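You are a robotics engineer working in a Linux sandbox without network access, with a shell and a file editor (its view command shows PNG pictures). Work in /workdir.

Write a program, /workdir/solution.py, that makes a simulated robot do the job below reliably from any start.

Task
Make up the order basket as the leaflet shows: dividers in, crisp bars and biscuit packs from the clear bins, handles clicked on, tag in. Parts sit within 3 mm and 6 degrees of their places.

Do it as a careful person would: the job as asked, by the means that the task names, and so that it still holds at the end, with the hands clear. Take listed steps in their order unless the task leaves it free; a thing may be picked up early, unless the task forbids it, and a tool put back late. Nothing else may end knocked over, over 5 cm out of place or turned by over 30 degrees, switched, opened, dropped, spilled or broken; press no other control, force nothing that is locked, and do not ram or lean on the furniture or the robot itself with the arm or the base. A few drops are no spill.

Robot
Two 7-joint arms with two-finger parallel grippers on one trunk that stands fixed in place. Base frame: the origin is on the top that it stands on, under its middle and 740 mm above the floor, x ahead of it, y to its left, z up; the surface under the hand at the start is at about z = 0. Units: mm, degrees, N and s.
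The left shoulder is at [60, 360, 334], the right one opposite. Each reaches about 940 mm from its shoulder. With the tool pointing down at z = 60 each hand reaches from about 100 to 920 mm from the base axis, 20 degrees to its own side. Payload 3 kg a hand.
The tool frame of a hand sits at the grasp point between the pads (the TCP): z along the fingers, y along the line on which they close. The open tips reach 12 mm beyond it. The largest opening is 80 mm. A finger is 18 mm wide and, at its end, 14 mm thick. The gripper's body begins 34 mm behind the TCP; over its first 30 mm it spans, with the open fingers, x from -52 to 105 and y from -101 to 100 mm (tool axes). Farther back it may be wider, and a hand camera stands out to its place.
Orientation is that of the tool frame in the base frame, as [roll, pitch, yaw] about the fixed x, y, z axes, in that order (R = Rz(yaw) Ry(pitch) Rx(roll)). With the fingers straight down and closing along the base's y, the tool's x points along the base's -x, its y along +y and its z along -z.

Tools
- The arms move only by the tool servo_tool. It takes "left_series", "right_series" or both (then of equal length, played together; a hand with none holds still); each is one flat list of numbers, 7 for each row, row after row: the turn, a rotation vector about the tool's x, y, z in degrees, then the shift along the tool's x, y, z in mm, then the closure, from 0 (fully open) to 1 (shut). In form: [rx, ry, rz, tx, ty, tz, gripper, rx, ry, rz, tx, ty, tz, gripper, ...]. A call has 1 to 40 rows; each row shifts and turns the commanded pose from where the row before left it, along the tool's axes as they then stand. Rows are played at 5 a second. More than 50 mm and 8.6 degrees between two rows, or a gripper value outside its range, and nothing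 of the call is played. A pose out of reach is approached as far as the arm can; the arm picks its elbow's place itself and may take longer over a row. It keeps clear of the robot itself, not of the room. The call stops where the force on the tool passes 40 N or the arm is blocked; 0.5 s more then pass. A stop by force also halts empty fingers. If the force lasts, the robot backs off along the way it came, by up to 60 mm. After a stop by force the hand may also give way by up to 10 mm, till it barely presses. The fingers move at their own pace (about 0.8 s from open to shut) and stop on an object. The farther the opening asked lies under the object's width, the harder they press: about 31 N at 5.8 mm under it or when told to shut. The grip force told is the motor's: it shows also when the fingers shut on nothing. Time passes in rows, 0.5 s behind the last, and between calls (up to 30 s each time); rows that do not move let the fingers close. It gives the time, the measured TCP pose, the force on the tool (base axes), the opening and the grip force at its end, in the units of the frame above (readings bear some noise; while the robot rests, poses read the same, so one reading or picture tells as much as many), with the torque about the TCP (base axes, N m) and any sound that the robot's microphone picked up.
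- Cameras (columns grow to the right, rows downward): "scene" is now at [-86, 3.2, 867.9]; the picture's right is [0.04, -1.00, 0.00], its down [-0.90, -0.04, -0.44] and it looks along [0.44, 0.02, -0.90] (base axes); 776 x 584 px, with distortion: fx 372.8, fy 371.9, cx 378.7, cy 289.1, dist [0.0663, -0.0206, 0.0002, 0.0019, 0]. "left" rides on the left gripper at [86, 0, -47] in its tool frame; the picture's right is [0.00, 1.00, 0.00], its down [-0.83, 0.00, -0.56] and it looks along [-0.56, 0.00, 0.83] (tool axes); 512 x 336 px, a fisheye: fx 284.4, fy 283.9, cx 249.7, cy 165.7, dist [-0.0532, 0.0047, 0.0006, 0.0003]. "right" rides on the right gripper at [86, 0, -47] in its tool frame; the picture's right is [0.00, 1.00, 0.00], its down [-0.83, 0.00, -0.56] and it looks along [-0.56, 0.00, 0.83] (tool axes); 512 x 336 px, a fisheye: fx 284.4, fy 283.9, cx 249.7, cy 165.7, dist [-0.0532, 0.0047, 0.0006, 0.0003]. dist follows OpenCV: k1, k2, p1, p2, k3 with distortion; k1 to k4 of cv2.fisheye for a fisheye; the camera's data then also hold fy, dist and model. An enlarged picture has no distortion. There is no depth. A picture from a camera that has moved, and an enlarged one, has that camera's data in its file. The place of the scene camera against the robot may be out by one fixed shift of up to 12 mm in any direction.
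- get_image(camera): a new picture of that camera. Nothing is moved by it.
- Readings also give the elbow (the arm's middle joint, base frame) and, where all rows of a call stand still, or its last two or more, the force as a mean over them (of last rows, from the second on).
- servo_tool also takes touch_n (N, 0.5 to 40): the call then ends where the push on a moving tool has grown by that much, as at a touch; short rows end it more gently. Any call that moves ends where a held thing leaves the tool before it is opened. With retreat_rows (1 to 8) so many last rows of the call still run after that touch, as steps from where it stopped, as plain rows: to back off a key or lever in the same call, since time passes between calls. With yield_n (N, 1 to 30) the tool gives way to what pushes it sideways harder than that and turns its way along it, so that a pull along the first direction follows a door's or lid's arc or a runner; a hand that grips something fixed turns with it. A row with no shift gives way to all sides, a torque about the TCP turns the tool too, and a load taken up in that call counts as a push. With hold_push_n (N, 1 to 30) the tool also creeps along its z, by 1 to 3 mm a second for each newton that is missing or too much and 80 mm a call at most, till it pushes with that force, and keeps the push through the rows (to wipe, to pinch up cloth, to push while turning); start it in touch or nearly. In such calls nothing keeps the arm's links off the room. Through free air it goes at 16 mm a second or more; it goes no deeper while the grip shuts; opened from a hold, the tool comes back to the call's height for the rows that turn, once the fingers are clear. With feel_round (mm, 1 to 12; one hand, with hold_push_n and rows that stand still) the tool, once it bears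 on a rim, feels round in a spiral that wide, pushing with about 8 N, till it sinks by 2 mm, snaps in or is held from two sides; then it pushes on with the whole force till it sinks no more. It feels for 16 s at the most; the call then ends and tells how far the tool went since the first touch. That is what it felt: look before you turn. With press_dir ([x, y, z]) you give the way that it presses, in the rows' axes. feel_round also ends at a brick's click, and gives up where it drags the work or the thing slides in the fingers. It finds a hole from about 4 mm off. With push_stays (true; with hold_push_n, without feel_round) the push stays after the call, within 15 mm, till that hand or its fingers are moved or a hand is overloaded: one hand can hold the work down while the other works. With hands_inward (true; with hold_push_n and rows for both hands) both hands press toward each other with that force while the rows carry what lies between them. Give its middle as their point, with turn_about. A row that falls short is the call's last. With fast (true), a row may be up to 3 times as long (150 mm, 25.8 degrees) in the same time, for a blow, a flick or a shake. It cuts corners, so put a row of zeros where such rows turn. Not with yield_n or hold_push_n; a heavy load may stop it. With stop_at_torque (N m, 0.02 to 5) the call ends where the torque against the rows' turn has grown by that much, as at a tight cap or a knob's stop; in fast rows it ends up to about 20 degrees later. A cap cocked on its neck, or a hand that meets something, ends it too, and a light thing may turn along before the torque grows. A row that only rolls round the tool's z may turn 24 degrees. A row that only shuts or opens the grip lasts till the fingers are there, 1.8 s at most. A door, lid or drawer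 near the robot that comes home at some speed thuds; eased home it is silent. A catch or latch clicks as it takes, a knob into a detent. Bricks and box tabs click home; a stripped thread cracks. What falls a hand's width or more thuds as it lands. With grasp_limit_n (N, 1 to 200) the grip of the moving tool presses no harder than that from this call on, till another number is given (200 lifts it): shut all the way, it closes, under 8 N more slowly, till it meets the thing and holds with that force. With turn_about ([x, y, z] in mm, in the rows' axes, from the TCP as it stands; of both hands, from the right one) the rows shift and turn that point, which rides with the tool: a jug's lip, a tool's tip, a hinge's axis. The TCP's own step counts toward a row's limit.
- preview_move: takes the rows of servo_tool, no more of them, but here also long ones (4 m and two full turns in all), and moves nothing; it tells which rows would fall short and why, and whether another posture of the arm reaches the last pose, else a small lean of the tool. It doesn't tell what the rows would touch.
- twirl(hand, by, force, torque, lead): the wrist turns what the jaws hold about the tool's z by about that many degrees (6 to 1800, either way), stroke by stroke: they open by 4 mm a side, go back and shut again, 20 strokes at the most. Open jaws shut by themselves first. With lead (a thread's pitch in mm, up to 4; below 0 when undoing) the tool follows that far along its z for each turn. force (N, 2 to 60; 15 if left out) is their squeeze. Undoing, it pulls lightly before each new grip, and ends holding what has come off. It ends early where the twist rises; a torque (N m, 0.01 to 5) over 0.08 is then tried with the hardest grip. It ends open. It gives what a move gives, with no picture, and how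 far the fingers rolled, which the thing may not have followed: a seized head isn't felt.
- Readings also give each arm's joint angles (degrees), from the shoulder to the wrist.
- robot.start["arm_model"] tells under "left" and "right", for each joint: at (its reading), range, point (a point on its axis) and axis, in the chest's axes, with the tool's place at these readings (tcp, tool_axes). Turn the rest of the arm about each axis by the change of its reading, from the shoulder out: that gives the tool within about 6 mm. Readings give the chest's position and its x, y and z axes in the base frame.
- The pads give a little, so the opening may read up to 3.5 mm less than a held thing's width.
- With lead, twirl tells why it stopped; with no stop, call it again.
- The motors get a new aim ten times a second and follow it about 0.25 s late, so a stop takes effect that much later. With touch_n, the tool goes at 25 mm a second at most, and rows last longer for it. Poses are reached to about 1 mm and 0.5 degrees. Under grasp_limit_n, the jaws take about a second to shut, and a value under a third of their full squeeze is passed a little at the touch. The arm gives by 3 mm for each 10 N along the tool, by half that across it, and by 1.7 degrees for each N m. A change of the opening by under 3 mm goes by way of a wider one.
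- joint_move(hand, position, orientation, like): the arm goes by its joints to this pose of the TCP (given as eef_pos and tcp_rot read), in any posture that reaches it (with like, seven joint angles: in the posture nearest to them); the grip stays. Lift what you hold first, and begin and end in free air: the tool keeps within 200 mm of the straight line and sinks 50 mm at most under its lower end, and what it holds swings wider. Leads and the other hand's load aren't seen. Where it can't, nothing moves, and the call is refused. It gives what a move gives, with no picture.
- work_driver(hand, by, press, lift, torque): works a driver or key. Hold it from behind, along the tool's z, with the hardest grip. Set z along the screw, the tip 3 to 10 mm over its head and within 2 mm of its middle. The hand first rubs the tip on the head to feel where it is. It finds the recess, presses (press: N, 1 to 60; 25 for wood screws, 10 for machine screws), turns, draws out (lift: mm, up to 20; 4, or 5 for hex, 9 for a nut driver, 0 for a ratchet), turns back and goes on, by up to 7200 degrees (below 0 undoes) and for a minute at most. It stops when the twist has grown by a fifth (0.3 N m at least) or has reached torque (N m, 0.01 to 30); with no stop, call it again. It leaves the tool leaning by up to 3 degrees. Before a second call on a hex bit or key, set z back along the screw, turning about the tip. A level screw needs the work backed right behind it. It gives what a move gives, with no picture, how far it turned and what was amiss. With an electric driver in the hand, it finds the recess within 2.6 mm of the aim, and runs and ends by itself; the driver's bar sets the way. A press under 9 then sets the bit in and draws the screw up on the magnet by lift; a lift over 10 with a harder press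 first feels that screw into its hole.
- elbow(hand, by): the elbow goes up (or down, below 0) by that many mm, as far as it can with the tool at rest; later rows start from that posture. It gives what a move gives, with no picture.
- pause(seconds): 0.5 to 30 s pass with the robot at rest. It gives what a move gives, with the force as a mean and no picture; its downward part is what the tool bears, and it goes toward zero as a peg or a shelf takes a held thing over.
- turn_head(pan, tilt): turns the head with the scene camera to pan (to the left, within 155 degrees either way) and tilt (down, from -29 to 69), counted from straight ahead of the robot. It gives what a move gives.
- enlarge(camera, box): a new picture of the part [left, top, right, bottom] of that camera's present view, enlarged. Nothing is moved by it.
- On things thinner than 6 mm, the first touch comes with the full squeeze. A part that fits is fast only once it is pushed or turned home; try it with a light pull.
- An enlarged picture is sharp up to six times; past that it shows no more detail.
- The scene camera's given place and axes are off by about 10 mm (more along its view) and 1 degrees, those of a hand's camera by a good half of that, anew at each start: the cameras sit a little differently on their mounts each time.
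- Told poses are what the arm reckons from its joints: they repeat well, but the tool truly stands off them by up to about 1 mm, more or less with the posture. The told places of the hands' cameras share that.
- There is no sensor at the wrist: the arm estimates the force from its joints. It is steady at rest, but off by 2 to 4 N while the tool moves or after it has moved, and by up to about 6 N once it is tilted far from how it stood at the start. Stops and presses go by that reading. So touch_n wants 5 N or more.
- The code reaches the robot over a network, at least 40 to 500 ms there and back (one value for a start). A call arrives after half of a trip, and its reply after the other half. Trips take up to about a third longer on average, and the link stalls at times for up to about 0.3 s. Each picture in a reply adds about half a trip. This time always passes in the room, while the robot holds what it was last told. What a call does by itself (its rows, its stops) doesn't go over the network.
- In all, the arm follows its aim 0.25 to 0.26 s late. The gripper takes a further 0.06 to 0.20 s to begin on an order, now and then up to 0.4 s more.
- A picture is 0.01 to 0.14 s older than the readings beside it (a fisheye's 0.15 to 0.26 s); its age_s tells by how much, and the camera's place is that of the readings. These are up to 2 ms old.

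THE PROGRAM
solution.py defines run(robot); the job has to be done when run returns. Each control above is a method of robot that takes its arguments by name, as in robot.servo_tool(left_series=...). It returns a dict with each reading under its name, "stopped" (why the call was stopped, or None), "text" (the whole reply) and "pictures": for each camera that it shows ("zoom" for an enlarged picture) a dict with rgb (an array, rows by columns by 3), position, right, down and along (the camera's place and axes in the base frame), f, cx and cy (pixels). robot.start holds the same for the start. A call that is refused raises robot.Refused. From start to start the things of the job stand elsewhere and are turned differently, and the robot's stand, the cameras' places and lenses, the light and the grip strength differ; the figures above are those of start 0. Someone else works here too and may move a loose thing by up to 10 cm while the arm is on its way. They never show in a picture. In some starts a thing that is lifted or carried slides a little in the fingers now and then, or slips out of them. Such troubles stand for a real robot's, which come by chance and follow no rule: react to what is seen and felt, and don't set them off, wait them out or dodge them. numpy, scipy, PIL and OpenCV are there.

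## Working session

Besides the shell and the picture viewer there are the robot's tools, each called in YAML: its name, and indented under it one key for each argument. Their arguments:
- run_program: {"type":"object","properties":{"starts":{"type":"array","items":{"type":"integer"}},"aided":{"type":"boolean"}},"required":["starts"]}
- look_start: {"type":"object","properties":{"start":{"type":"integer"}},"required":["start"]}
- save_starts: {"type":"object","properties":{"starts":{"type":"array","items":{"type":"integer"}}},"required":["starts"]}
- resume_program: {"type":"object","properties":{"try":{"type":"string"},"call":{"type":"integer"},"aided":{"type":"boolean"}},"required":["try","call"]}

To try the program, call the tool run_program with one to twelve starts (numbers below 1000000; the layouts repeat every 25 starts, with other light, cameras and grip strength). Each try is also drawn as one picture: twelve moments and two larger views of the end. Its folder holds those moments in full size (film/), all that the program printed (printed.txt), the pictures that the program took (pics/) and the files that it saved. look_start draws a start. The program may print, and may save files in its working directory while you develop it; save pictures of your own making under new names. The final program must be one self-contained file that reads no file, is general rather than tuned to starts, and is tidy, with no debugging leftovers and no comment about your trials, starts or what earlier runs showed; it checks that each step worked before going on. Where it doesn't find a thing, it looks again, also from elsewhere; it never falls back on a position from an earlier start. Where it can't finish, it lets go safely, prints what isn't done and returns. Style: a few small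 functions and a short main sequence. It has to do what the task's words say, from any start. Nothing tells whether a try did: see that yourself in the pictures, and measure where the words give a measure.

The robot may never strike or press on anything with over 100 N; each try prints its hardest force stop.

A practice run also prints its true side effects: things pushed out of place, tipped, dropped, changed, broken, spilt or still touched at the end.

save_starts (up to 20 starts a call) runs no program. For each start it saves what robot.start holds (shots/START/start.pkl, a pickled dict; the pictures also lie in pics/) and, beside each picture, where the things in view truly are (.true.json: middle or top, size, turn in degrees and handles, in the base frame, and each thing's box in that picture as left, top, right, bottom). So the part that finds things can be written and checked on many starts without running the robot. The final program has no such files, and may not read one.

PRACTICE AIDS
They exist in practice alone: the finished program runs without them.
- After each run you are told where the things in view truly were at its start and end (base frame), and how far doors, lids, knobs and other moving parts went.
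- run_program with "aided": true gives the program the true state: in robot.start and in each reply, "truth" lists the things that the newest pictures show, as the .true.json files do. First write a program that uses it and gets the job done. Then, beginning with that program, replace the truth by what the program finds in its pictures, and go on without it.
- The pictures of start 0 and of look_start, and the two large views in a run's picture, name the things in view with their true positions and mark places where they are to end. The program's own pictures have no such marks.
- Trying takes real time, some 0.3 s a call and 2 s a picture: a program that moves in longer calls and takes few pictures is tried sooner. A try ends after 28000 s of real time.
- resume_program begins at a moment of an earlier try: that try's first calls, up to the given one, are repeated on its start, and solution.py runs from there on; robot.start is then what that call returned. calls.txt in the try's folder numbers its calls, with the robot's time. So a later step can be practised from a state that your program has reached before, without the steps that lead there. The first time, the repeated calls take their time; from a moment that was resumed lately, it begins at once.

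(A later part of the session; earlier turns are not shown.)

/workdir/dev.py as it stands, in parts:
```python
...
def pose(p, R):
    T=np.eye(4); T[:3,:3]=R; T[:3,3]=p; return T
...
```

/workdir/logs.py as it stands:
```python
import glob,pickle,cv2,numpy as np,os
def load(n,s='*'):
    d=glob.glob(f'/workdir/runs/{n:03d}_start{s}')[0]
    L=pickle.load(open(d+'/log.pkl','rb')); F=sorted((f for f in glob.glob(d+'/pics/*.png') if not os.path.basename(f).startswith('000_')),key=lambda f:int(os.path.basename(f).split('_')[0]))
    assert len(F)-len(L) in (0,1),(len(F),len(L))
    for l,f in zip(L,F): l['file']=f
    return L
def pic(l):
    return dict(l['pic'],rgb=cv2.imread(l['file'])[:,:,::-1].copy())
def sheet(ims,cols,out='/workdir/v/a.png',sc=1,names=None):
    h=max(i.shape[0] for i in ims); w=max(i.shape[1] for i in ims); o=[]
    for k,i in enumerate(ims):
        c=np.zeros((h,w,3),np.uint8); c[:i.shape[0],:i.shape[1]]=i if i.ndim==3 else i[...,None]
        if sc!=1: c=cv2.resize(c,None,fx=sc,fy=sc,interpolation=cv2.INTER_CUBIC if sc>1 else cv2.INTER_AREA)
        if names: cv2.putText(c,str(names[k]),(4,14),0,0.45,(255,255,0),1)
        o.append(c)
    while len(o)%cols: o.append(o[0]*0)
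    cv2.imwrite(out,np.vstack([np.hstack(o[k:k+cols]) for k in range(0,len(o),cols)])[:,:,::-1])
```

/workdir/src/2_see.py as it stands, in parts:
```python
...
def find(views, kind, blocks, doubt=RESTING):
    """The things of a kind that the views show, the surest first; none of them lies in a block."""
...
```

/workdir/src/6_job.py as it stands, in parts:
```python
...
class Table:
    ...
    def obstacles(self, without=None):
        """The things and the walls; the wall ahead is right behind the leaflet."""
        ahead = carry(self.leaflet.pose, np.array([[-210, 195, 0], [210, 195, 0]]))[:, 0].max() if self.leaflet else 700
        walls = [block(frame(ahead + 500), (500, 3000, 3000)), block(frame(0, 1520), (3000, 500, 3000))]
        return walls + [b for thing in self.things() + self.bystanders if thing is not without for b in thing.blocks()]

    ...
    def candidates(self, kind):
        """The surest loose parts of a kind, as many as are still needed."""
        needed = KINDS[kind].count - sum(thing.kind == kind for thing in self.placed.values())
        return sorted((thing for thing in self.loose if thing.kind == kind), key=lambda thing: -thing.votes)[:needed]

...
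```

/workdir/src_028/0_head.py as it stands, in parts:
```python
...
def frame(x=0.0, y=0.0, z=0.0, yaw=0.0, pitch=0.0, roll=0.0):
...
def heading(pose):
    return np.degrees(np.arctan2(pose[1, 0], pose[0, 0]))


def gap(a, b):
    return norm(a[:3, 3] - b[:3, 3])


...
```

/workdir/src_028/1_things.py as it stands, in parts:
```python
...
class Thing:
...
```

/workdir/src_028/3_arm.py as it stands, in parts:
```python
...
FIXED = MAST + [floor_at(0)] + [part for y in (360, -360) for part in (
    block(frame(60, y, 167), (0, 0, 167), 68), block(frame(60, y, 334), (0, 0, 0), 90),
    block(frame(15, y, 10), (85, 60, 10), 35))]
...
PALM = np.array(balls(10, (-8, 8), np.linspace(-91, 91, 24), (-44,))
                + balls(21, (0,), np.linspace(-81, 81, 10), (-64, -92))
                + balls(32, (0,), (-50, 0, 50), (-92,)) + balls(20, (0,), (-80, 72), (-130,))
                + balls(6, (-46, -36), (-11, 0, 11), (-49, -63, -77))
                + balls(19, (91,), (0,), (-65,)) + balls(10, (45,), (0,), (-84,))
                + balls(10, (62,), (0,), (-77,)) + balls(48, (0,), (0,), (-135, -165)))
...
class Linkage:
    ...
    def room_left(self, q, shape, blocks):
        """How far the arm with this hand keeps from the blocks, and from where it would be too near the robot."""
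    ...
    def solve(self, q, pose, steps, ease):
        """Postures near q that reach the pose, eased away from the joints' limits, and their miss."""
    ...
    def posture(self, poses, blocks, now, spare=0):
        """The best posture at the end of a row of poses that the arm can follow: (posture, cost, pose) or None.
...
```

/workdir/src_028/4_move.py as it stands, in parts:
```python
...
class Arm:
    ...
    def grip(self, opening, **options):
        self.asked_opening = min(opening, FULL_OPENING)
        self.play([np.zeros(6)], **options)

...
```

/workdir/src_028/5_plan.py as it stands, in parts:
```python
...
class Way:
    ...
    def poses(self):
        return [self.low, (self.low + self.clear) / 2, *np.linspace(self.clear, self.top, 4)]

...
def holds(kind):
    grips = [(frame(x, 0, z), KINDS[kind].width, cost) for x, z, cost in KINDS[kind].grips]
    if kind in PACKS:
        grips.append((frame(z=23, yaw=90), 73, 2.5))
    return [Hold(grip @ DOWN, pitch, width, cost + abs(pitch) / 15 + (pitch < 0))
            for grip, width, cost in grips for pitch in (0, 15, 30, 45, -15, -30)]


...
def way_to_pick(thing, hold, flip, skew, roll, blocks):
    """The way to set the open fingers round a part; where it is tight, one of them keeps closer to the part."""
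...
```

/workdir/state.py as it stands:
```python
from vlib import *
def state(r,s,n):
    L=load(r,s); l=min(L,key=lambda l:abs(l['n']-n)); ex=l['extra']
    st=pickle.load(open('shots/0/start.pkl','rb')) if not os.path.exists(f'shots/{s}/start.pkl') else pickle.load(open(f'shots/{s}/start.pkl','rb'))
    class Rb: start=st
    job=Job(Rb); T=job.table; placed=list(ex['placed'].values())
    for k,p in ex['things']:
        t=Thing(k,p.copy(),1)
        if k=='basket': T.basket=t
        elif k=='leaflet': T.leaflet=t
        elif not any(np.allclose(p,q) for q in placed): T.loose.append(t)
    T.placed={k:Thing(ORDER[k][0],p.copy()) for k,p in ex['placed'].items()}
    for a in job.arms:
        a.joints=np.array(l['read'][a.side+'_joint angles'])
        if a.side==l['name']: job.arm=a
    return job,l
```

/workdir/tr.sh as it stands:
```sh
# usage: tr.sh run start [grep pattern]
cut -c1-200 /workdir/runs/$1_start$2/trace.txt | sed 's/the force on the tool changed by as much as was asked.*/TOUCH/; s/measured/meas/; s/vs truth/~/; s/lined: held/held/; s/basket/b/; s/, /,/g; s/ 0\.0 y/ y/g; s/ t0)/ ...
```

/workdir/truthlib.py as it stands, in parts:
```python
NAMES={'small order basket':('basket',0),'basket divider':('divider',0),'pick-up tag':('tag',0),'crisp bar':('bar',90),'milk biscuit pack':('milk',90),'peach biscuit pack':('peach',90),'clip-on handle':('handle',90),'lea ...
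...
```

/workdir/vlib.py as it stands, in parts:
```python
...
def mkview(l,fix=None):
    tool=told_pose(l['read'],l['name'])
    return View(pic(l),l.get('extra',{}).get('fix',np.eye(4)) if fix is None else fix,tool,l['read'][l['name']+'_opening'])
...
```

```bash
cd /workdir && cat > t50.py <<'E'
from vlib import *
import collections,re
D=pickle.load(open('allviews.pkl','rb')); by=collections.defaultdict(list)
for l in D:
    if l['run'][0]>=27: by[l['run']].append(l)
names=collections.defaultdict(list); done=set()
for run,L in by.items():
    lay=run[1]%25
    th={}
    for l in L:
        for t in l['truth']: th.setdefault((t['name'],round(t['centre'][0],-2),round(t['centre'][1],-2)),t)
    parts=[t for t in L[0]['extra']['things']]+[t for t in L[len(L)//8]['extra']['things']]
    parts=np.array([p[:2,3] for k,p in parts if k in('bar','milk','peach','handle')])
    st=[x for x in open('runs/%03d_start%d/trace.txt'%run) if 'stock' in x] if os.path.exists('runs/%03d_start%d/trace.txt'%run) else []
    out=[]
    for t in th.values():
        if t['name'] in NAMES or 'holder' in t['name'] or ' bin' in t['name'] or not len(parts): continue
        d=norm(parts-t['centre'][:2],axis=1).min(); names[t['name']].append((d,t['foot_top_z'][1],t['size']))
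        if t['name'] in('name board',): out.append('%s %s d%.0f'%(t['name'][:6],t['centre'][:2],d))
    if st: print(run[1],lay,'basket y %.0f'%L[0]['extra']['things'][0][1][1,3],re.findall(r'(?:pos|boa)\S+',st[0]),out)
for k,v in names.items(): print(k,len(v),'nearest %.0f'%min(x[0] for x in v),'top',max(x[1] for x in v),v[0][2])
E
OMP_NUM_THREADS=1 python3 t50.py
```

```text
201 1 basket y 114 ['pos(261,703)0.24', 'boa(476,789)0.38'] []
204 4 basket y -6 ['pos(262,604)0.17', 'boa(476,685)0.52'] []
205 5 basket y -108 ['pos(261,503)0.33', 'boa(476,585)0.50'] []
211 11 basket y -288 ['pos(260,305)0.29'] []
212 12 basket y -89 ['pos(263,502)0.26', 'boa(477,585)0.53'] []
214 14 basket y -194 ['pos(260,405)0.28', 'boa(474,490)0.60'] []
217 17 basket y -372 ['pos(257,205)0.17'] []
219 19 basket y -506 ['pos(259,103)0.29', 'boa(472,189)0.26'] []
220 20 basket y -89 ['boa(477,585)0.55', 'pos(263,505)0.27'] []
221 21 basket y -479 ['pos(261,100)0.29', 'boa(475,190)0.31'] []
222 22 basket y 102 ['boa(476,792)0.29', 'pos(261,702)0.23'] []
223 23 basket y -294 ['pos(260,305)0.28'] []
302 2 basket y -209 ['boa(474,487)0.60', 'pos(260,401)0.46'] ['name b [475.0, 485.0] d343']
305 5 basket y -108 ['boa(476,586)0.50', 'pos(260,503)0.32'] []
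306 6 basket y 61 ['boa(425,789)0.25', 'pos(210,704)0.17'] []
310 10 basket y 113 ['pos(262,702)0.27', 'boa(477,787)0.37'] ['name b [475.0, 785.0] d192']
314 14 basket y -195 ['pos(261,402)0.37', 'boa(475,486)0.62'] []
315 15 basket y -545 ['boa(424,140)0.36', 'pos(210,53)0.20'] ['name b [425.0, 135.0] d182']
319 19 basket y -506 ['boa(475,190)0.28', 'pos(259,102)0.27'] ['name b [475.0, 185.0] d336']
321 21 basket y -479 ['boa(473,188)0.27', 'pos(261,99)0.38'] ['name b [475.0, 185.0] d297']
400 0 basket y 69 ['pos(259,652)0.18', 'boa(474,749)0.36'] ['name b [475.0, 735.0] d279']
401 1 basket y 115 ['pos(260,701)0.22'] ['name b [473.0, 786.0] d180']
403 3 basket y -380 ['pos(259,203)0.32'] []
404 4 basket y -6 ['pos(261,603)0.22', 'boa(475,684)0.52'] []
411 11 basket y -287 ['pos(260,303)0.31'] ['name b [475.0, 385.0] d288']
412 12 basket y -88 ['boa(476,584)0.52', 'pos(261,502)0.29'] []
417 17 basket y -372 ['pos(259,202)0.20'] []
418 18 basket y -390 ['pos(259,203)0.28'] []
420 20 basket y -89 ['boa(476,586)0.53', 'pos(261,503)0.32'] []
422 22 basket y 102 ['boa(476,787)0.40', 'pos(260,702)0.24'] []
423 23 basket y -295 ['pos(261,304)0.27'] []
424 24 basket y 101 ['pos(259,703)0.31'] []
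name board 8 nearest 180 top 80.0 [256.0, 4.0, 72.0]
grooved post 22 nearest 99 top 192.0 [20.0, 20.0, 184.0]
number one tile 3 nearest 785 top 78.0 [34.0, 9.0, 70.0]
decimal point tile 2 nearest 720 top 78.0 [16.0, 9.0, 70.0]
thumb nut 1 nearest 316 top 16.0 [26.0, 26.0, 16.0]
```

```bash
cd /workdir && cat > t51.py <<'E'
from vlib import *
import collections,re
D=pickle.load(open('allviews.pkl','rb')); by=collections.defaultdict(list)
for l in D:
    if l['run'][0]==30 and l['tag'].startswith(('look_before','look_at<view_of<comb')) : by[l['run']].append(l)
for run,L in by.items():
    if run[1] not in (401,403,411,417,418,423,424): continue
    out=[]; t=time.time()
    for l in L[:12]:
        v=mkview(l); B=l['extra']['things'][0][1]
        for f in find([v],'board',FIXED): out.append('%d:(%.0f,%.0f,%.0f)%.2f%s'%(l['n'],*f.pose[:2,3],heading(f.pose),f.votes,'' if gap(f.pose,B)>520 else '-'))
    print(run[1],'%.1fs'%((time.time()-t)/len(L[:12])),' '.join(o for o in out if not o.endswith('-')),'| near:',sum(o.endswith('-') for o in out))
E
OMP_NUM_THREADS=1 python3 t51.py
```

```text
401 0.6s 148:(475,786,-90)0.06 163:(477,783,-90)0.08 272:(476,787,-90)0.09 300:(476,790,-90)0.05 | near: 7
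403 0.5s 93:(476,293,-90)0.10 156:(479,290,-90)0.07 194:(479,291,-90)0.06 377:(474,289,-89)0.07 | near: 6
411 0.5s 93:(473,391,-90)0.09 162:(478,387,-90)0.05 435:(476,389,-90)0.04 | near: 9
417 0.5s 91:(477,290,-90)0.07 129:(476,289,-90)0.07 186:(476,288,-90)0.09 199:(475,289,-90)0.08 | near: 4
418 0.5s 142:(477,289,-90)0.10 | near: 8
423 0.5s  | near: 1
424 0.5s 207:(475,790,-89)0.11 464:(473,793,-89)0.07 | near: 12
```

```bash
cd /workdir && cat > t48.py <<'E'
from state import *
job,l=state(30,423,220); T=job.table; arm=job.arm; print(arm.side,arm.joints, l['read']['right_eef_pos'], l['read']['right_tcp_rot'])
bar=min(T.candidates('bar'),key=lambda t:norm(t.pose[:2,3]-[113,-136]))
hold=[h for h in holds('bar') if h.pitch==30 and h.grip[0,3]==-20 and h.grip[2,3]==28][0]
T.loose.remove(bar); K=arm.linkage
for d in ((0,0),(-1.5,0),(1.5,0),(0,2),(0,-2)):
    way=way_to_pick(Thing('bar',frame(*d)@bar.pose),hold,0,0,-10,T.obstacles(bar))
    if not way: print(d,None); continue
    print(d,way.low[:3,3],way.cost,[(lambda f:f and round(f[1],2))(K.posture(way.poses(),T.obstacles(),now,2)) for now in (arm.joints,K.easy)])
    q=np.array([[80.,-6,-2,140,0,78,-19]])
    for p in way.poses()[::-1]:
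        q,m=K.solve(q,p,20,.15); print('   ',q[0].round(),m.round(1),K.room_left(q,PALM[-2:],T.obstacles()).round(1)) if d==(0,0) else 0
E
OMP_NUM_THREADS=1 python3 t48.py; sed -n 218,232p runs/030_start423/calls.txt
```

```text
right [ 74.4  -6.1   3.5 139.9   0.4  78.  -19.5] [133.1, -19.1, 228.6] [168.4, -29.8, -79.8]
(0, 0) [ 111.63 -116.2    30.  ] 0.0 [np.float64(0.11), np.float64(0.23)]
    [ 77.  -6.   1. 140.   0.  78. -19.] [0.] [26.7]
    [ 74.  -5.   4. 149.   0.  68. -20.] [0.] [19.3]
    [ 71.  -1.   7. 156.   0.  57. -20.] [0.] [14.2]
    [ 68.   5.   9. 161.  -1.  45. -18.] [0.] [19.8]
    [ 66.   9.  11. 160.  -3.  42. -17.] [0.] [12.6]
    [ 64.  13.  13. 160.  -6.  39. -15.] [0.] [8.5]
(-1.5, 0) [ 110.13 -116.2    30.  ] 0.0 [None, None]
(1.5, 0) [ 113.13 -116.2    30.  ] 0.0 [np.float64(0.11), np.float64(0.23)]
(0, 2) [ 111.63 -114.2    30.  ] 0.0823665252223833 [None, None]
(0, -2) [ 111.63 -118.2    30.  ] 0.0 [np.float64(0.11), np.float64(0.23)]
218 454.4 s joint_move
219 455.8 s joint_move
220 455.8 s get_image
221 457.9 s servo_tool
222 458.6 s servo_tool
223 460.8 s servo_tool
224 462.6 s servo_tool
225 463.7 s servo_tool
226 465.8 s servo_tool
227 467.3 s servo_tool
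228 468.2 s servo_tool
229 469.4 s joint_move
230 470.2 s servo_tool
231 471.4 s joint_move
232 472.2 s servo_tool
```

```bash
cd /workdir && cat > t52.py <<'E'
import re,glob,ast,numpy as np,sys
np.set_printoptions(precision=1,suppress=True,linewidth=200)
R={k:[] for k in range(2,10)}
for d in sorted(sum((glob.glob('runs/%s_start*'%a) for a in sys.argv[1:]),[])):
    t=open(d+'/trace.txt').read(); m=re.search(r'^errors (.*)',t,re.M)
    if not m or 'score OK' not in t and 'basket is made' not in t: continue
    E=ast.literal_eval(m[1]); e=dict(zip(range(2,10),E['bar']+E['milk']+E['peach']))
    for k in R:
        i=re.findall(r'inspected %d (\[\[.*\]\])'%k,t)
        if i: R[k].append([*np.median(ast.literal_eval(i[-1]),0),e[k][0],e[k][1],e[k][3],int(d.split('start')[1])])
for k,r in R.items():
    r=np.array(r); d=r[:,:3]-r[:,3:6]
    print(k,'true mean',r[:,3:6].mean(0),'sd',r[:,3:6].std(0),'| meas-true mean',d.mean(0),'sd',d.std(0),'| worst',r[np.hypot(r[:,3],r[:,4]).argmax()])
E
python3 t52.py 030; sh tr.sh 030 411 "inspected [2-5]"
```

```text
2 true mean [-0.3 -1.1 -0.3] sd [0.7 1.  0.5] | meas-true mean [0.  0.8 0.1] sd [0.3 0.3 0.5] | worst [  1.1  -1.3  -0.5   0.9  -2.3  -0.1 400. ]
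3 true mean [ 0.4  0.8 -0.3] sd [1.1 1.  0.9] | meas-true mean [-0.2 -0.4  0. ] sd [0.4 0.5 0.5] | worst [  1.2   1.3   0.3   1.7   2.3   1.  411. ]
4 true mean [ 0.   0.1 -0.2] sd [0.9 0.8 0.7] | meas-true mean [ 0.1  0.3 -0.1] sd [0.4 0.2 0.5] | worst [  0.2  -1.1  -0.1   0.8  -1.7  -0.1 418. ]
5 true mean [-0.1  0.2  0.2] sd [0.7 0.9 0.7] | meas-true mean [ 0.4  0.2 -0.3] sd [0.3 0.6 0.5] | worst [  1.1   1.2  -0.8   0.1   1.8  -0.7 404. ]
6 true mean [ 0.2  0.1 -0.7] sd [0.9 1.1 0.7] | meas-true mean [ 0.2 -0.2  0.5] sd [0.6 0.5 0.4] | worst [  1.3  -1.2   0.    1.8  -1.6  -0.7 404. ]
7 true mean [ 0.1 -0.2 -0.2] sd [1.3 1.  0.9] | meas-true mean [ 0.  -0.  -0.2] sd [0.5 0.3 0.8] | worst [  1.4  -0.8  -0.    2.1  -0.7   1.  411. ]
8 true mean [-0.5  0.1  0.2] sd [0.5 0.6 0.9] | meas-true mean [ 0.3 -0.1  0.4] sd [0.4 0.6 0.6] | worst [ -0.6   1.5  -0.1  -1.    1.1  -1.  401. ]
9 true mean [-0.3 -0.  -0.2] sd [0.6 0.7 0.7] | meas-true mean [0.4 0.2 0.2] sd [0.3 0.4 0.4] | worst [ -0.6  -1.    0.8  -0.8  -1.4   0.3 420. ]
[254 t=594]   inspected 2 [[-0.2,-1.5,0.2],[-0.4,-0.8,-0.5]] true(-0.8 -1.2 y-1)
[254 t=594]   inspected 3 [[-1.1,-1.5,-2.2],[-1.6,-2.2,-0.3]] true(-1.0 -1.0 y0)
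[254 t=594]   inspected 4 [[2.1,1.2,-1.8],[1.7,0.4,1.2]] true(1.7 0.4 y1)
[254 t=594]   inspected 5 [[-0.2,1.3,-0.8],[-0.3,1.1,1.0]] true(-0.7 0.7 y-1)
[286 t=664]   inspected 2 [[-0.2,-1.1,-0.3],[-0.3,-0.7,-1.2]] true(-0.8 -1.2 y-1)
[286 t=664]   inspected 3 [[1.5,1.6,-0.3],[0.9,1.0,0.1]] true(1.8 2.2 y0)
[286 t=664]   inspected 4 [[-1.7,-1.2,0.4],[-1.9,-0.9,0.6]] true(-2.2 -1.9 y1)
[286 t=664]   inspected 5 [[-0.2,1.8,-1.5],[-0.3,1.2,-0.3]] true(-0.8 1.7 y0)
[308 t=716]   inspected 2 [[-0.2,-1.4,0.1],[-0.3,-0.8,-0.2]] true(-0.8 -2.2 y-1)
[308 t=716]   inspected 3 [[1.5,1.7,0.1],[0.9,0.9,0.5]] true(1.8 2.2 y0)
[308 t=716]   inspected 4 [[1.4,0.7,0.8],[1.4,0.6,-2.1]] true(0.7 0.3 y0)
[308 t=716]   inspected 5 [[-0.2,2.1,-0.6],[-0.5,1.7,0.7]] true(-0.7 0.7 y0)
```

```bash
cd /workdir && wc src/*.py && cat src/0_head.py src/1_things.py src/3_arm.py src/4_move.py
```

```text
   74   348  2635 src/0_head.py
   94   695  4559 src/1_things.py
  355  2642 19307 src/2_see.py
  171  1237  9320 src/3_arm.py
  109   553  5244 src/4_move.py
  183  1287  9142 src/5_plan.py
  517  2731 24705 src/6_job.py
 1503  9493 74912 total
"""Makes up the pick-up order basket: dividers, crisp bars, biscuit packs, handles, tag.

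Lengths are in mm and angles in degrees; poses are 4 x 4 matrices. A thing's own frame lies under
its middle, with x along its length and z up.
"""
from dataclasses import dataclass
from functools import lru_cache
from itertools import chain, groupby, product

import cv2
import numpy as np
from numpy.linalg import inv, norm
from scipy.ndimage import maximum_filter
from scipy.spatial import ConvexHull
from scipy.spatial.transform import Rotation


class Trouble(Exception):
    """A step did not work out."""


# ---------------------------------------------------------------------------------- geometry

def frame(x=0.0, y=0.0, z=0.0, yaw=0.0, pitch=0.0, roll=0.0):
    angles = np.radians([yaw, pitch, roll])
    (cy, cp, cr), (sy, sp, sr) = np.cos(angles).tolist(), np.sin(angles).tolist()
    return np.array([[cy * cp, cy * sp * sr - sy * cr, cy * sp * cr + sy * sr, x],
                     [sy * cp, sy * sp * sr + cy * cr, sy * sp * cr - cy * sr, y],
                     [-sp, cp * sr, cp * cr, z],
                     [0, 0, 0, 1]])


def carry(pose, points):
    """The points of a frame, as seen from outside it. Both may be stacks."""
    return points @ np.swapaxes(pose[..., :3, :3], -1, -2) + pose[..., None, :3, 3]


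def raised(pose, by):
    return frame(z=by) @ pose


def heading(pose):
    return np.degrees(np.arctan2(pose[1, 0], pose[0, 0]))


def gap(a, b):
    return norm(a[:3, 3] - b[:3, 3])


def turn_between(a, b):
    return Rotation.from_matrix(a[:3, :3].T @ b[:3, :3]).as_rotvec(degrees=True)


def block(pose, half, rounding=0.0):
    """An obstacle: a box about the pose's origin, grown by the rounding."""
    return np.r_[inv(pose)[:3].ravel(), half, rounding]


def floor_at(z):
    return block(frame(z=z - 500), (3000, 3000, 500))


def clearance(centres, radii, blocks):
    """The least distance, up to 50, between balls (..., n, 3) and blocks; below 0 they overlap."""
    def distances(points, blocks):
        into = blocks[:, :12].reshape(-1, 3, 4)
        out = np.abs(into[..., :3] @ points.T + into[..., 3:]) - blocks[:, 12:15, None]
        return norm(np.maximum(out, 0), axis=1) + np.minimum(out.max(1), 0) - blocks[:, 15:]

    blocks, middles = np.array(blocks), centres.mean(-2, keepdims=True)
    span = (norm(centres - middles, axis=-1) + radii).max()
    near = blocks[distances(middles.reshape(-1, 3), blocks).min(1) < span + 50]
    least = distances(centres.reshape(-1, 3), near).min(0, initial=500).reshape(centres.shape[:-1])
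    return np.minimum((least - radii).min(-1), 50)


# ------------------------------------------------------------------------ the things of the job

@dataclass
class Kind:
    count: int
    solids: list                # boxes in its own frame: (middle, half size)
    rests_at: float = 0.0       # height of its foot on the table, in a bin or in its holder
    width: float = 0.0          # between the pads
    grips: tuple = ()           # grasp points: place along its length, height and cost
    stands: bool = False        # it stands in a holder and is put into a slot


def slab(length, width, bottom, top, x=0.0, y=0.0):
    return (x, y, (bottom + top) / 2), (length / 2, width / 2, (top - bottom) / 2)


def walls(length, width, height):
    """A bin's walls, without their thickness: it is light and gives way to the back of a finger."""
    return ([slab(length, 0.5, 0, height, y=side * (width - 3) / 2) for side in (-1, 1)]
            + [slab(0.5, width, 0, height, x=side * (length - 3) / 2) for side in (-1, 1)])


FLOOR, RIM, SOCKET_TOP, BIN_WALL = 4.0, 66.0, 78.0, 36.0
SOCKETS = list(product((-56, 56), (-81, 81)))
PACKS = ("milk", "peach")
BYSTANDERS = ("posts", "board")     # tall things of the next job on the table
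BINS = {"bar bin": (255, 160), "pack bin": (187.5, 187.5)}
PACK = Kind(2, [slab(52, 47, 0, 30), slab(73, 47, 14, 16)], 2, 47, ((0, 30, 0), (0, 34, 0.8), (0, 37, 2.2)))
BAR_FOOT = 41.0                 # half the length of a bar's flat underside
BAR_GRIPS = ([(x, z, cost) for x in (-45, 45) for z, cost in ((27, 0), (30, 1))]
             + [(x, z, cost) for x in (-20, 0, 20) for z, cost in ((28, 0), (32, 0.8), (35, 2.2))])
KINDS = {
    "basket": Kind(1, [slab(372, 16, 0, RIM, y=y) for y in (-80, 80)]
                   + [slab(15, 176, 0, RIM, x=x) for x in (-178.5, 178.5)]
                   + [slab(15.2, 15.2, RIM, SOCKET_TOP, x, y) for x, y in SOCKETS]
                   + [slab(73, 11.2, RIM, SOCKET_TOP, y=81)]),
    "leaflet": Kind(1, [slab(420, 60, 0, 297, y=30)]),
    "posts": Kind(1, [slab(122, 56, 0, 30)] + [slab(24, 24, 10, 195, x) for x in (-35, 35)]),
    "board": Kind(1, [slab(240, 44, 0, 20), slab(258, 6, 20, 82)]),
    **{name: Kind(1, walls(*size, BIN_WALL)) for name, size in BINS.items()},
    "divider": Kind(2, [slab(142, 4, 0, 56), slab(40, 4, 56, 76)], 8, 4, ((0, 62, 0), (8, 62, 1), (-8, 62, 1)), True),
    "bar": Kind(4, [slab(100, 30, 0, 28), slab(125, 30, 13, 15)], 2, 30, BAR_GRIPS),
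    "milk": PACK,
    "peach": PACK,
    "handle": Kind(2, [slab(172, 10, 80, 90)] + [slab(10, 10, 0, 80, x) for x in (-81, 81)],
                   8, 10, ((16, 87, 0), (0, 87, 2)), True),
    "tag": Kind(1, [slab(66, 4, 0, 52)], 8, 4, ((6, 47, 0), (0, 47, 0.5), (12, 47, 0.5)), True),
}

# The leaflet's steps: each part's place in the basket, whose y points to the tag's pocket.
ORDER = ([("divider", frame(x, 0, FLOOR, 90)) for x in (-79, 79)]
         + [("bar", frame(x, 0, FLOOR, 90)) for x in (-56.25, 56.25, -18.75, 18.75)]
         + [("milk", frame(-126, y, FLOOR)) for y in (34, -34)]
         + [("peach", frame(126, y, FLOOR)) for y in (34, -34)]
         + [("handle", frame(x, 0, RIM, 90)) for x in (-56, 56)]
         + [("tag", frame(0, 81, RIM))])

LEAFLET_LEAN = 27.0


@lru_cache(None)
def kind_balls(kind):
    """A thing as balls (x, y, z, radius) in its own frame."""
    found = []
    for middle, half in KINDS[kind].solids:
        radius = min(half)
        axes = [np.linspace(radius - h, h - radius, int(h / 8) + 2) for h in half]
        found += [(*np.add(middle, point), radius) for point in set(product(*axes))]
    return np.array(found)


@dataclass(eq=False)
class Thing:
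    kind: str
    pose: np.ndarray
    votes: float = 0.0          # how sure the pictures are of it

    def blocks(self):
        pose = self.pose @ frame(roll=-LEAFLET_LEAN) if self.kind == "leaflet" else self.pose
        return [block(pose @ frame(*middle), half) for middle, half in KINDS[self.kind].solids] + self.holder()

    def holder(self):
        in_holder = KINDS[self.kind].stands and abs(self.pose[2, 3] - KINDS[self.kind].rests_at) < 2.5
        return [block(self.pose @ frame(z=2), (KINDS[self.kind].solids[0][1][0] + 12, 22, 10))] if in_holder else []

    def cover(self):
        """What hides a part of its outline."""
        return self.blocks()[1:] if self.kind in BYSTANDERS else self.holder()

    def overlaps(self, blocks):
        cores = carry(self.pose, kind_balls(self.kind)[:, :3])
        return self.kind not in BINS and clearance(cores[cores[:, 2] > 10], 8 if self.holder() else 0, blocks) < 0


# --------------------------------------------------------------------------------------- arms

DOWN = frame(roll=180)
FULL_OPENING = 80.0
MAST = [block(frame(z=55), (0, 0, 55), 58), block(frame(-55, 0, 480, pitch=-7), (0, 0, 420), 40)]
SHOULDER = [block(frame(), (70, 0, 0), 86), block(frame(z=-167), (0, 0, 167), 86)]      # x along its hinge
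FIXED = MAST + [floor_at(0)] + [part for y in (360, -360) for part in (
    block(frame(60, y, 167), (0, 0, 167), 68), block(frame(60, y, 334), (0, 0, 0), 90),
    block(frame(15, y, 10), (85, 60, 10), 35))]
TRAVEL_HEIGHT = 200.0


def balls(radius, xs, ys, zs):
    return [(*centre, radius) for centre in product(xs, ys, zs)]


PALM = np.array(balls(10, (-8, 8), np.linspace(-91, 91, 24), (-44,))
                + balls(21, (0,), np.linspace(-81, 81, 10), (-64, -92))
                + balls(32, (0,), (-50, 0, 50), (-92,)) + balls(20, (0,), (-80, 72), (-130,))
                + balls(6, (-46, -36), (-11, 0, 11), (-49, -63, -77))
                + balls(19, (91,), (0,), (-65,)) + balls(10, (45,), (0,), (-84,))
                + balls(10, (62,), (0,), (-77,)) + balls(48, (0,), (0,), (-135, -165)))


@lru_cache(None)
def hand_balls(opening):
    """The hand as balls (x, y, z, radius) in the tool's frame."""
    section = [(out, z) for z, outs in ((7.5, (4.5, 10)), (1.5, (4.5, 12)), (-4.5, (5, 14)), (-10.5, (9, 16)),
                                        (-17, (13, 19)), (-23, (15, 21)), (-29, (15, 22))) for out in outs]
    fingers = [(x, side * (opening / 2 + out), z, 4.5) for side, x, (out, z) in product((-1, 1), (-5, 5), section)]
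    return np.vstack([PALM, fingers])


def load_balls(kind, in_hand):
    """A held part as balls in the tool's frame."""
    found = kind_balls(kind)
    return np.c_[carry(in_hand, found[:, :3]), found[:, 3]]


def hand_clearance(poses, shape, blocks):
    return clearance(carry(np.asarray(poses), shape[:, :3]), shape[:, 3], blocks)


class Linkage:
    """An arm's kinematics, and the search for postures and for ways between them."""

    LINK_RADII = np.array([70, 75, 85, 70, 62, 55, 52, 52, 55, 50])

    def __init__(self, start, side):
        model = start["arm_model"][side]
        self.zero = np.array(model["at"])
        self.low, self.high = np.array(model["range"]).T
        self.points = np.array(model["point"]) + start["chest position"]
        self.axes = np.array(model["axis"]) / norm(model["axis"], axis=1)[:, None]
        self.twists = np.zeros((7, 1, 4, 4))
        self.twists[:, 0, :3, :3] = np.cross(np.eye(3), self.axes[:, None])
        self.twists[:, 0, :3, 3] = np.cross(self.points, self.axes)
        self.tool = told_pose(start, side)
        other_y = -self.points[0, 1]
        self.others = MAST + [block(frame(60, other_y, 334), (70, 0, 0), 98),
                              block(frame(60, other_y, 350), (0, 0, 350), 104)]
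        self.easy = np.array([0, 0, 0, 120, 0, 50, -20.0])
        spread = np.random.default_rng(0).uniform(-1, 1, (30, 7))
        self.seeds = self.easy + spread * [110, 40, 110, 45, 160, 60, 150]

    def chain(self, q):
        """For postures (n, 7): a point on each joint's axis, the axes and the tool's pose."""
        angles = np.radians(q - self.zero).T[..., None, None]
        moved = np.eye(4) + np.sin(angles) * self.twists + (1 - np.cos(angles)) * (self.twists @ self.twists)
        for joint in range(1, 7):
            moved[joint] = moved[joint - 1] @ moved[joint]
        points = np.einsum("jnab,jb->nja", moved[..., :3, :3], self.points) + moved[..., :3, 3].swapaxes(0, 1)
        return points, np.einsum("jnab,jb->nja", moved[..., :3, :3], self.axes), moved[6] @ self.tool

    def links(self, q):
        """Balls along the arm from the shoulder to the wrist, the shoulder's pose and the tool's."""
        points, axes, tool = self.chain(q)
        shoulder, elbow, wrist = points[:, 1], points[:, 3], points[:, 4]
        flange = tool[:, :3, 3] - 207 * tool[:, :3, 2]
        along = [shoulder + t * (points[:, 2] - shoulder) for t in (0.45, 0.8)]
        along += [elbow + t * (wrist - elbow) for t in (0, 0.28, 0.55, 0.85)]
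        along += [wrist - 75 * axes[:, 5], wrist + 65 * axes[:, 5], flange, flange - 45 * tool[:, :3, 2]]
        swung = [frame(*self.points[0], np.degrees(np.arctan2(y, x))) for x, y, _ in axes[:, 1]]
        return np.stack(along, 1), np.array(swung), tool

    def room_left(self, q, shape, blocks):
        """How far the arm with this hand keeps from the blocks, and from where it would be too near the robot."""
        centres, swung, tool = self.links(q)
        far_end = np.concatenate([centres[:, 5:], carry(tool, PALM[:, :3])], 1)
        radii = np.r_[self.LINK_RADII[5:], PALM[:, 3]]
        return np.minimum.reduce([
            clearance(centres, self.LINK_RADII, blocks + self.others + [floor_at(0)]),
            hand_clearance(tool, shape, blocks + FIXED), clearance(far_end, radii, self.others),
            clearance(carry(inv(swung), far_end), radii, SHOULDER)])

    def solve(self, q, pose, steps, ease):
        """Postures near q that reach the pose, eased away from the joints' limits, and their miss."""
        for step in range(steps):
            points, axes, tool = self.chain(q)
            miss = np.c_[(pose[:3, 3] - tool[:, :3, 3]) / 250,
                         Rotation.from_matrix(pose[:3, :3] @ tool[:, :3, :3].swapaxes(1, 2)).as_rotvec()]
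            jac = np.concatenate([np.cross(axes, tool[:, None, :3, 3] - points) / 250, axes], 2)
            weight = np.clip(np.minimum(q - self.low, self.high - q) / 10, 0.1, 1)[:, :, None]
            back = weight * jac @ inv(jac.swapaxes(1, 2) @ (weight * jac) + 3e-4 * np.eye(6))
            wish = (np.exp((self.low - q) / 10) - np.exp((q - self.high) / 10)
                    + (self.easy - q) * [6, 0, 6, 0, 6, 0, 1] / 1e4) * ease * (step < steps - 4)
            miss_left = miss - np.einsum("nji,nj->ni", jac, wish)
            change = np.degrees(wish + np.einsum("nji,ni->nj", back, miss_left))
            change /= np.maximum(1, np.abs(change).max(1) / 25)[:, None]
            q = np.clip(q + change, self.low, self.high)
        return q, norm(miss, axis=1) * 250

    def posture(self, poses, blocks, now, spare=0):
        """The best posture at the end of a row of poses that the arm can follow: (posture, cost, pose) or None.

        The last poses, as many as are spare, may be left out at a cost.
        """
        q, strain, best = np.vstack([now, self.seeds]), 0.0, None
        for index, pose in enumerate(poses):
            if norm(pose[:3, 3] - 207 * pose[:3, 2] - self.points[0]) > 795:
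                break
            before, left_out = q, len(poses) - 1 - index
            q, miss = self.solve(q, pose, 9 if index else 32, 0.15 if index else 0.5)
            margin = np.minimum(q - self.low, self.high - q).min(1)
            strain = np.maximum(strain, np.maximum(0, 12 - margin) / 4 + np.maximum(0, 50 - q[:, 3]) / 15)
            good = (miss < 1.5) & (margin > 2.5) & (q[:, 5] < 125) & (q[:, 3] > 32)
            good &= (np.abs(q - before).max(1) < 40) | (index == 0)
            if good.any():
                good[good] = self.room_left(q[good], PALM[-2:], blocks) > 8
            q, strain = q[good], strain[good]
            if not len(q):
                break
            cost = strain + np.abs(q - self.easy) @ [0.5, 0, 2, 0, 4, 0, 0.5] / 400 + 1.5 * left_out
            choice = np.argmin(cost + np.abs(q - now).max(1) / 200)
            if left_out <= spare and (not best or cost[choice] < best[1]):
                best = q[choice], cost[choice], pose
        return best

    def route(self, start, goal, shape, blocks):
        """Postures that lead from start to goal in clear straight moves of the joints, high over the table."""
        ends = np.array([start, goal])
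        tools = self.chain(ends)[2]
        blocks = blocks + [floor_at(min(150, (carry(tools, shape[:, :3])[..., 2] - shape[:, 3]).min() - 25))]
        at_ends = self.room_left(ends, shape, blocks)

        def clear(*stops):
            line = np.vstack([np.linspace(a, b, 4 + int(np.abs(b - a).max() / 5)) for a, b in zip(stops, stops[1:])])
            away = norm(self.chain(line)[2][:, None, :3, 3] - tools[:, :3, 3], axis=2)
            return np.all(self.room_left(line, shape, blocks) > (at_ends - 4 + away / 8).min(1).clip(None, 20))

        def lifted(q, by):
            return self.solve(q[None], raised(self.chain(q[None])[2][0], by), 15, 0.2)[0][0]

        ways = [[]] + [[lifted((start + goal) / 2, by)] for by in (80, 160, 260)]
        ways += [[lifted(start, by), lifted(goal, by)] for by in (80, 180)]
        rng = np.random.default_rng(0)
        for spread in np.linspace(5, 40, 200):
            shift = rng.normal(0, spread, 7) - [0, spread / 2, 0, spread, 0, 0, 0]
            ways.append([np.clip(start + t * (goal - start) + shift, self.low + 6, self.high - 6)
                         for t in ((0.2, 0.8), (0, 1))[len(ways) % 2]])
        for way in ways:
            if at_ends[1] > -2 and clear(start, *way, goal):
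                return way + [goal]
        raise Trouble("no clear way for the arm")


def told_pose(reading, side):
    roll, pitch, yaw = reading[side + "_tcp_rot"]
    return frame(*reading[side + "_eef_pos"], yaw, pitch, roll)


LOOKOUTS = [np.array([swing, 0, 0, 100, 0, 112, 0.0]) for swing in (60, 15, -35, -90)]
PARKED = LOOKOUTS[-1]


class Arm:
    """One arm: its latest readings, what it holds and its moves."""

    def __init__(self, robot, side):
        self.robot, self.side = robot, side
        self.linkage = Linkage(robot.start, side)
        self.aim = told_pose(robot.start, side)
        self.asked_opening = FULL_OPENING
        self.held, self.in_hand, self.hold = None, None, None
        self.way_back, self.failed_puts = None, 0
        self.camera_fix, self.clicks = np.eye(4), 0
        self.note(robot.start)

    def note(self, reply):
        """Takes over the readings of a reply, and tells whether the move went to its end."""
        self.pose = told_pose(reply, self.side)
        self.joints = np.array(reply[self.side + "_joint angles"])
        self.opening = reply[self.side + "_opening"]
        self.force = np.array(reply[self.side + "_wrist_force"])
        self.reply = reply
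        self.clicks += any(sound in (reply.get("heard") or "") for sound in ("snap", "click"))
        arrived = not reply["stopped"] and gap(self.pose, self.aim) < 5
        if not arrived:
            self.aim = self.pose
        return arrived

    def play(self, rows, **options):
        closure = 1 - self.asked_opening / FULL_OPENING
        series = [float(value) for row in rows for value in (*row, closure)]
        return self.note(self.robot.servo_tool(**{self.side + "_series": series}, **options))

    def move(self, *poses, speed=150, **options):
        """Goes in straight lines through the poses; False if it was stopped on the way."""
        rows = []
        for pose in poses:
            turn, shift = turn_between(self.aim, pose), pose[:3, 3] - self.aim[:3, 3]
            count = int(max(norm(shift), 5 * norm(turn)) / speed * 5) + 1
            for index in range(count):
                axes = self.aim[:3, :3] @ Rotation.from_rotvec(turn * index / count, degrees=True).as_matrix()
                rows.append([*turn / count, *shift @ axes / count])
            self.aim = pose
        return self.play(rows, **options)

    def go(self, *poses, **options):
        if not self.move(*poses, **options):
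            raise Trouble("the arm was stopped: %s" % (self.reply["stopped"] or "out of reach"))

    def grip(self, opening, **options):
        self.asked_opening = min(opening, FULL_OPENING)
        self.play([np.zeros(6)], **options)

    def shape(self):
        hand = hand_balls(self.opening)
        return np.vstack([hand, load_balls(self.held.kind, self.in_hand)]) if self.held else hand

    def blocks(self):
        centres, _, tool = self.linkage.links(self.joints[None])
        hand = block(tool[0] @ frame(25, 0, -80), (80, 100, 95), 25)
        return [hand] + [block(frame(*centre), (0, 0, 0), radius + 25)
                         for centre, radius in zip(centres[0], Linkage.LINK_RADII)]

    def travel(self, posture, blocks, pose=None):
        """Goes by the joints to a posture."""
        stops = [self.joints] + self.linkage.route(self.joints, posture, self.shape(), blocks)
        steps = np.vstack([np.linspace(a, b, int(np.abs(b - a)[:6].max() / 65) + 2)[1:]
                           for a, b in zip(stops, stops[1:])])
        for step in steps[:-1]:
            self.swing(step)
        self.swing(posture, pose)

    def swing(self, posture, pose=None, halvings=2):
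        """One move by the joints; if the robot finds no way for it, it is made in halves."""
        pose = self.linkage.chain(posture[None])[2][0] if pose is None else pose
        angles = Rotation.from_matrix(pose[:3, :3]).as_euler("xyz", degrees=True)
        try:
            reply = self.robot.joint_move(hand=self.side, position=pose[:3, 3].tolist(),
                                          orientation=angles.tolist(), like=posture.tolist())
        except self.robot.Refused as refusal:
            if not halvings:
                raise Trouble("the move was refused: %s" % refusal)
            self.swing((self.joints + posture) / 2, None, halvings - 1)
            return self.swing(posture, pose, halvings - 1)
        self.aim = pose
        if not self.note(reply):
            raise Trouble("the arm was stopped: %s" % reply["stopped"])

    def park(self, blocks):
        if np.abs(self.joints - PARKED).max() > 15:
            self.travel(PARKED, blocks)

    def look(self):
        picture = self.robot.get_image(camera=self.side)["pictures"][self.side]
        return View(picture, self.camera_fix, self.pose, self.opening)

    def look_at(self, point, turn, distance, blocks):
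        """A view of a point from above, or None; turn swings the hand round it, from the shoulder's side."""
        back = np.degrees(np.arctan2(*(self.linkage.points[0] - point)[1::-1]))
        for slant in (-14, -34, 0, -44):
            pose = frame(*point, back + turn) @ DOWN @ frame(pitch=slant) @ frame(z=-distance, yaw=90) @ inv(CAMERA)
            found = self.linkage.posture([pose], blocks, self.joints)
            if found and found[1] < 2 and self.linkage.room_left(found[0][None], self.shape(), blocks) > 20:
                self.travel(found[0], blocks, pose)
                return self.look()
```

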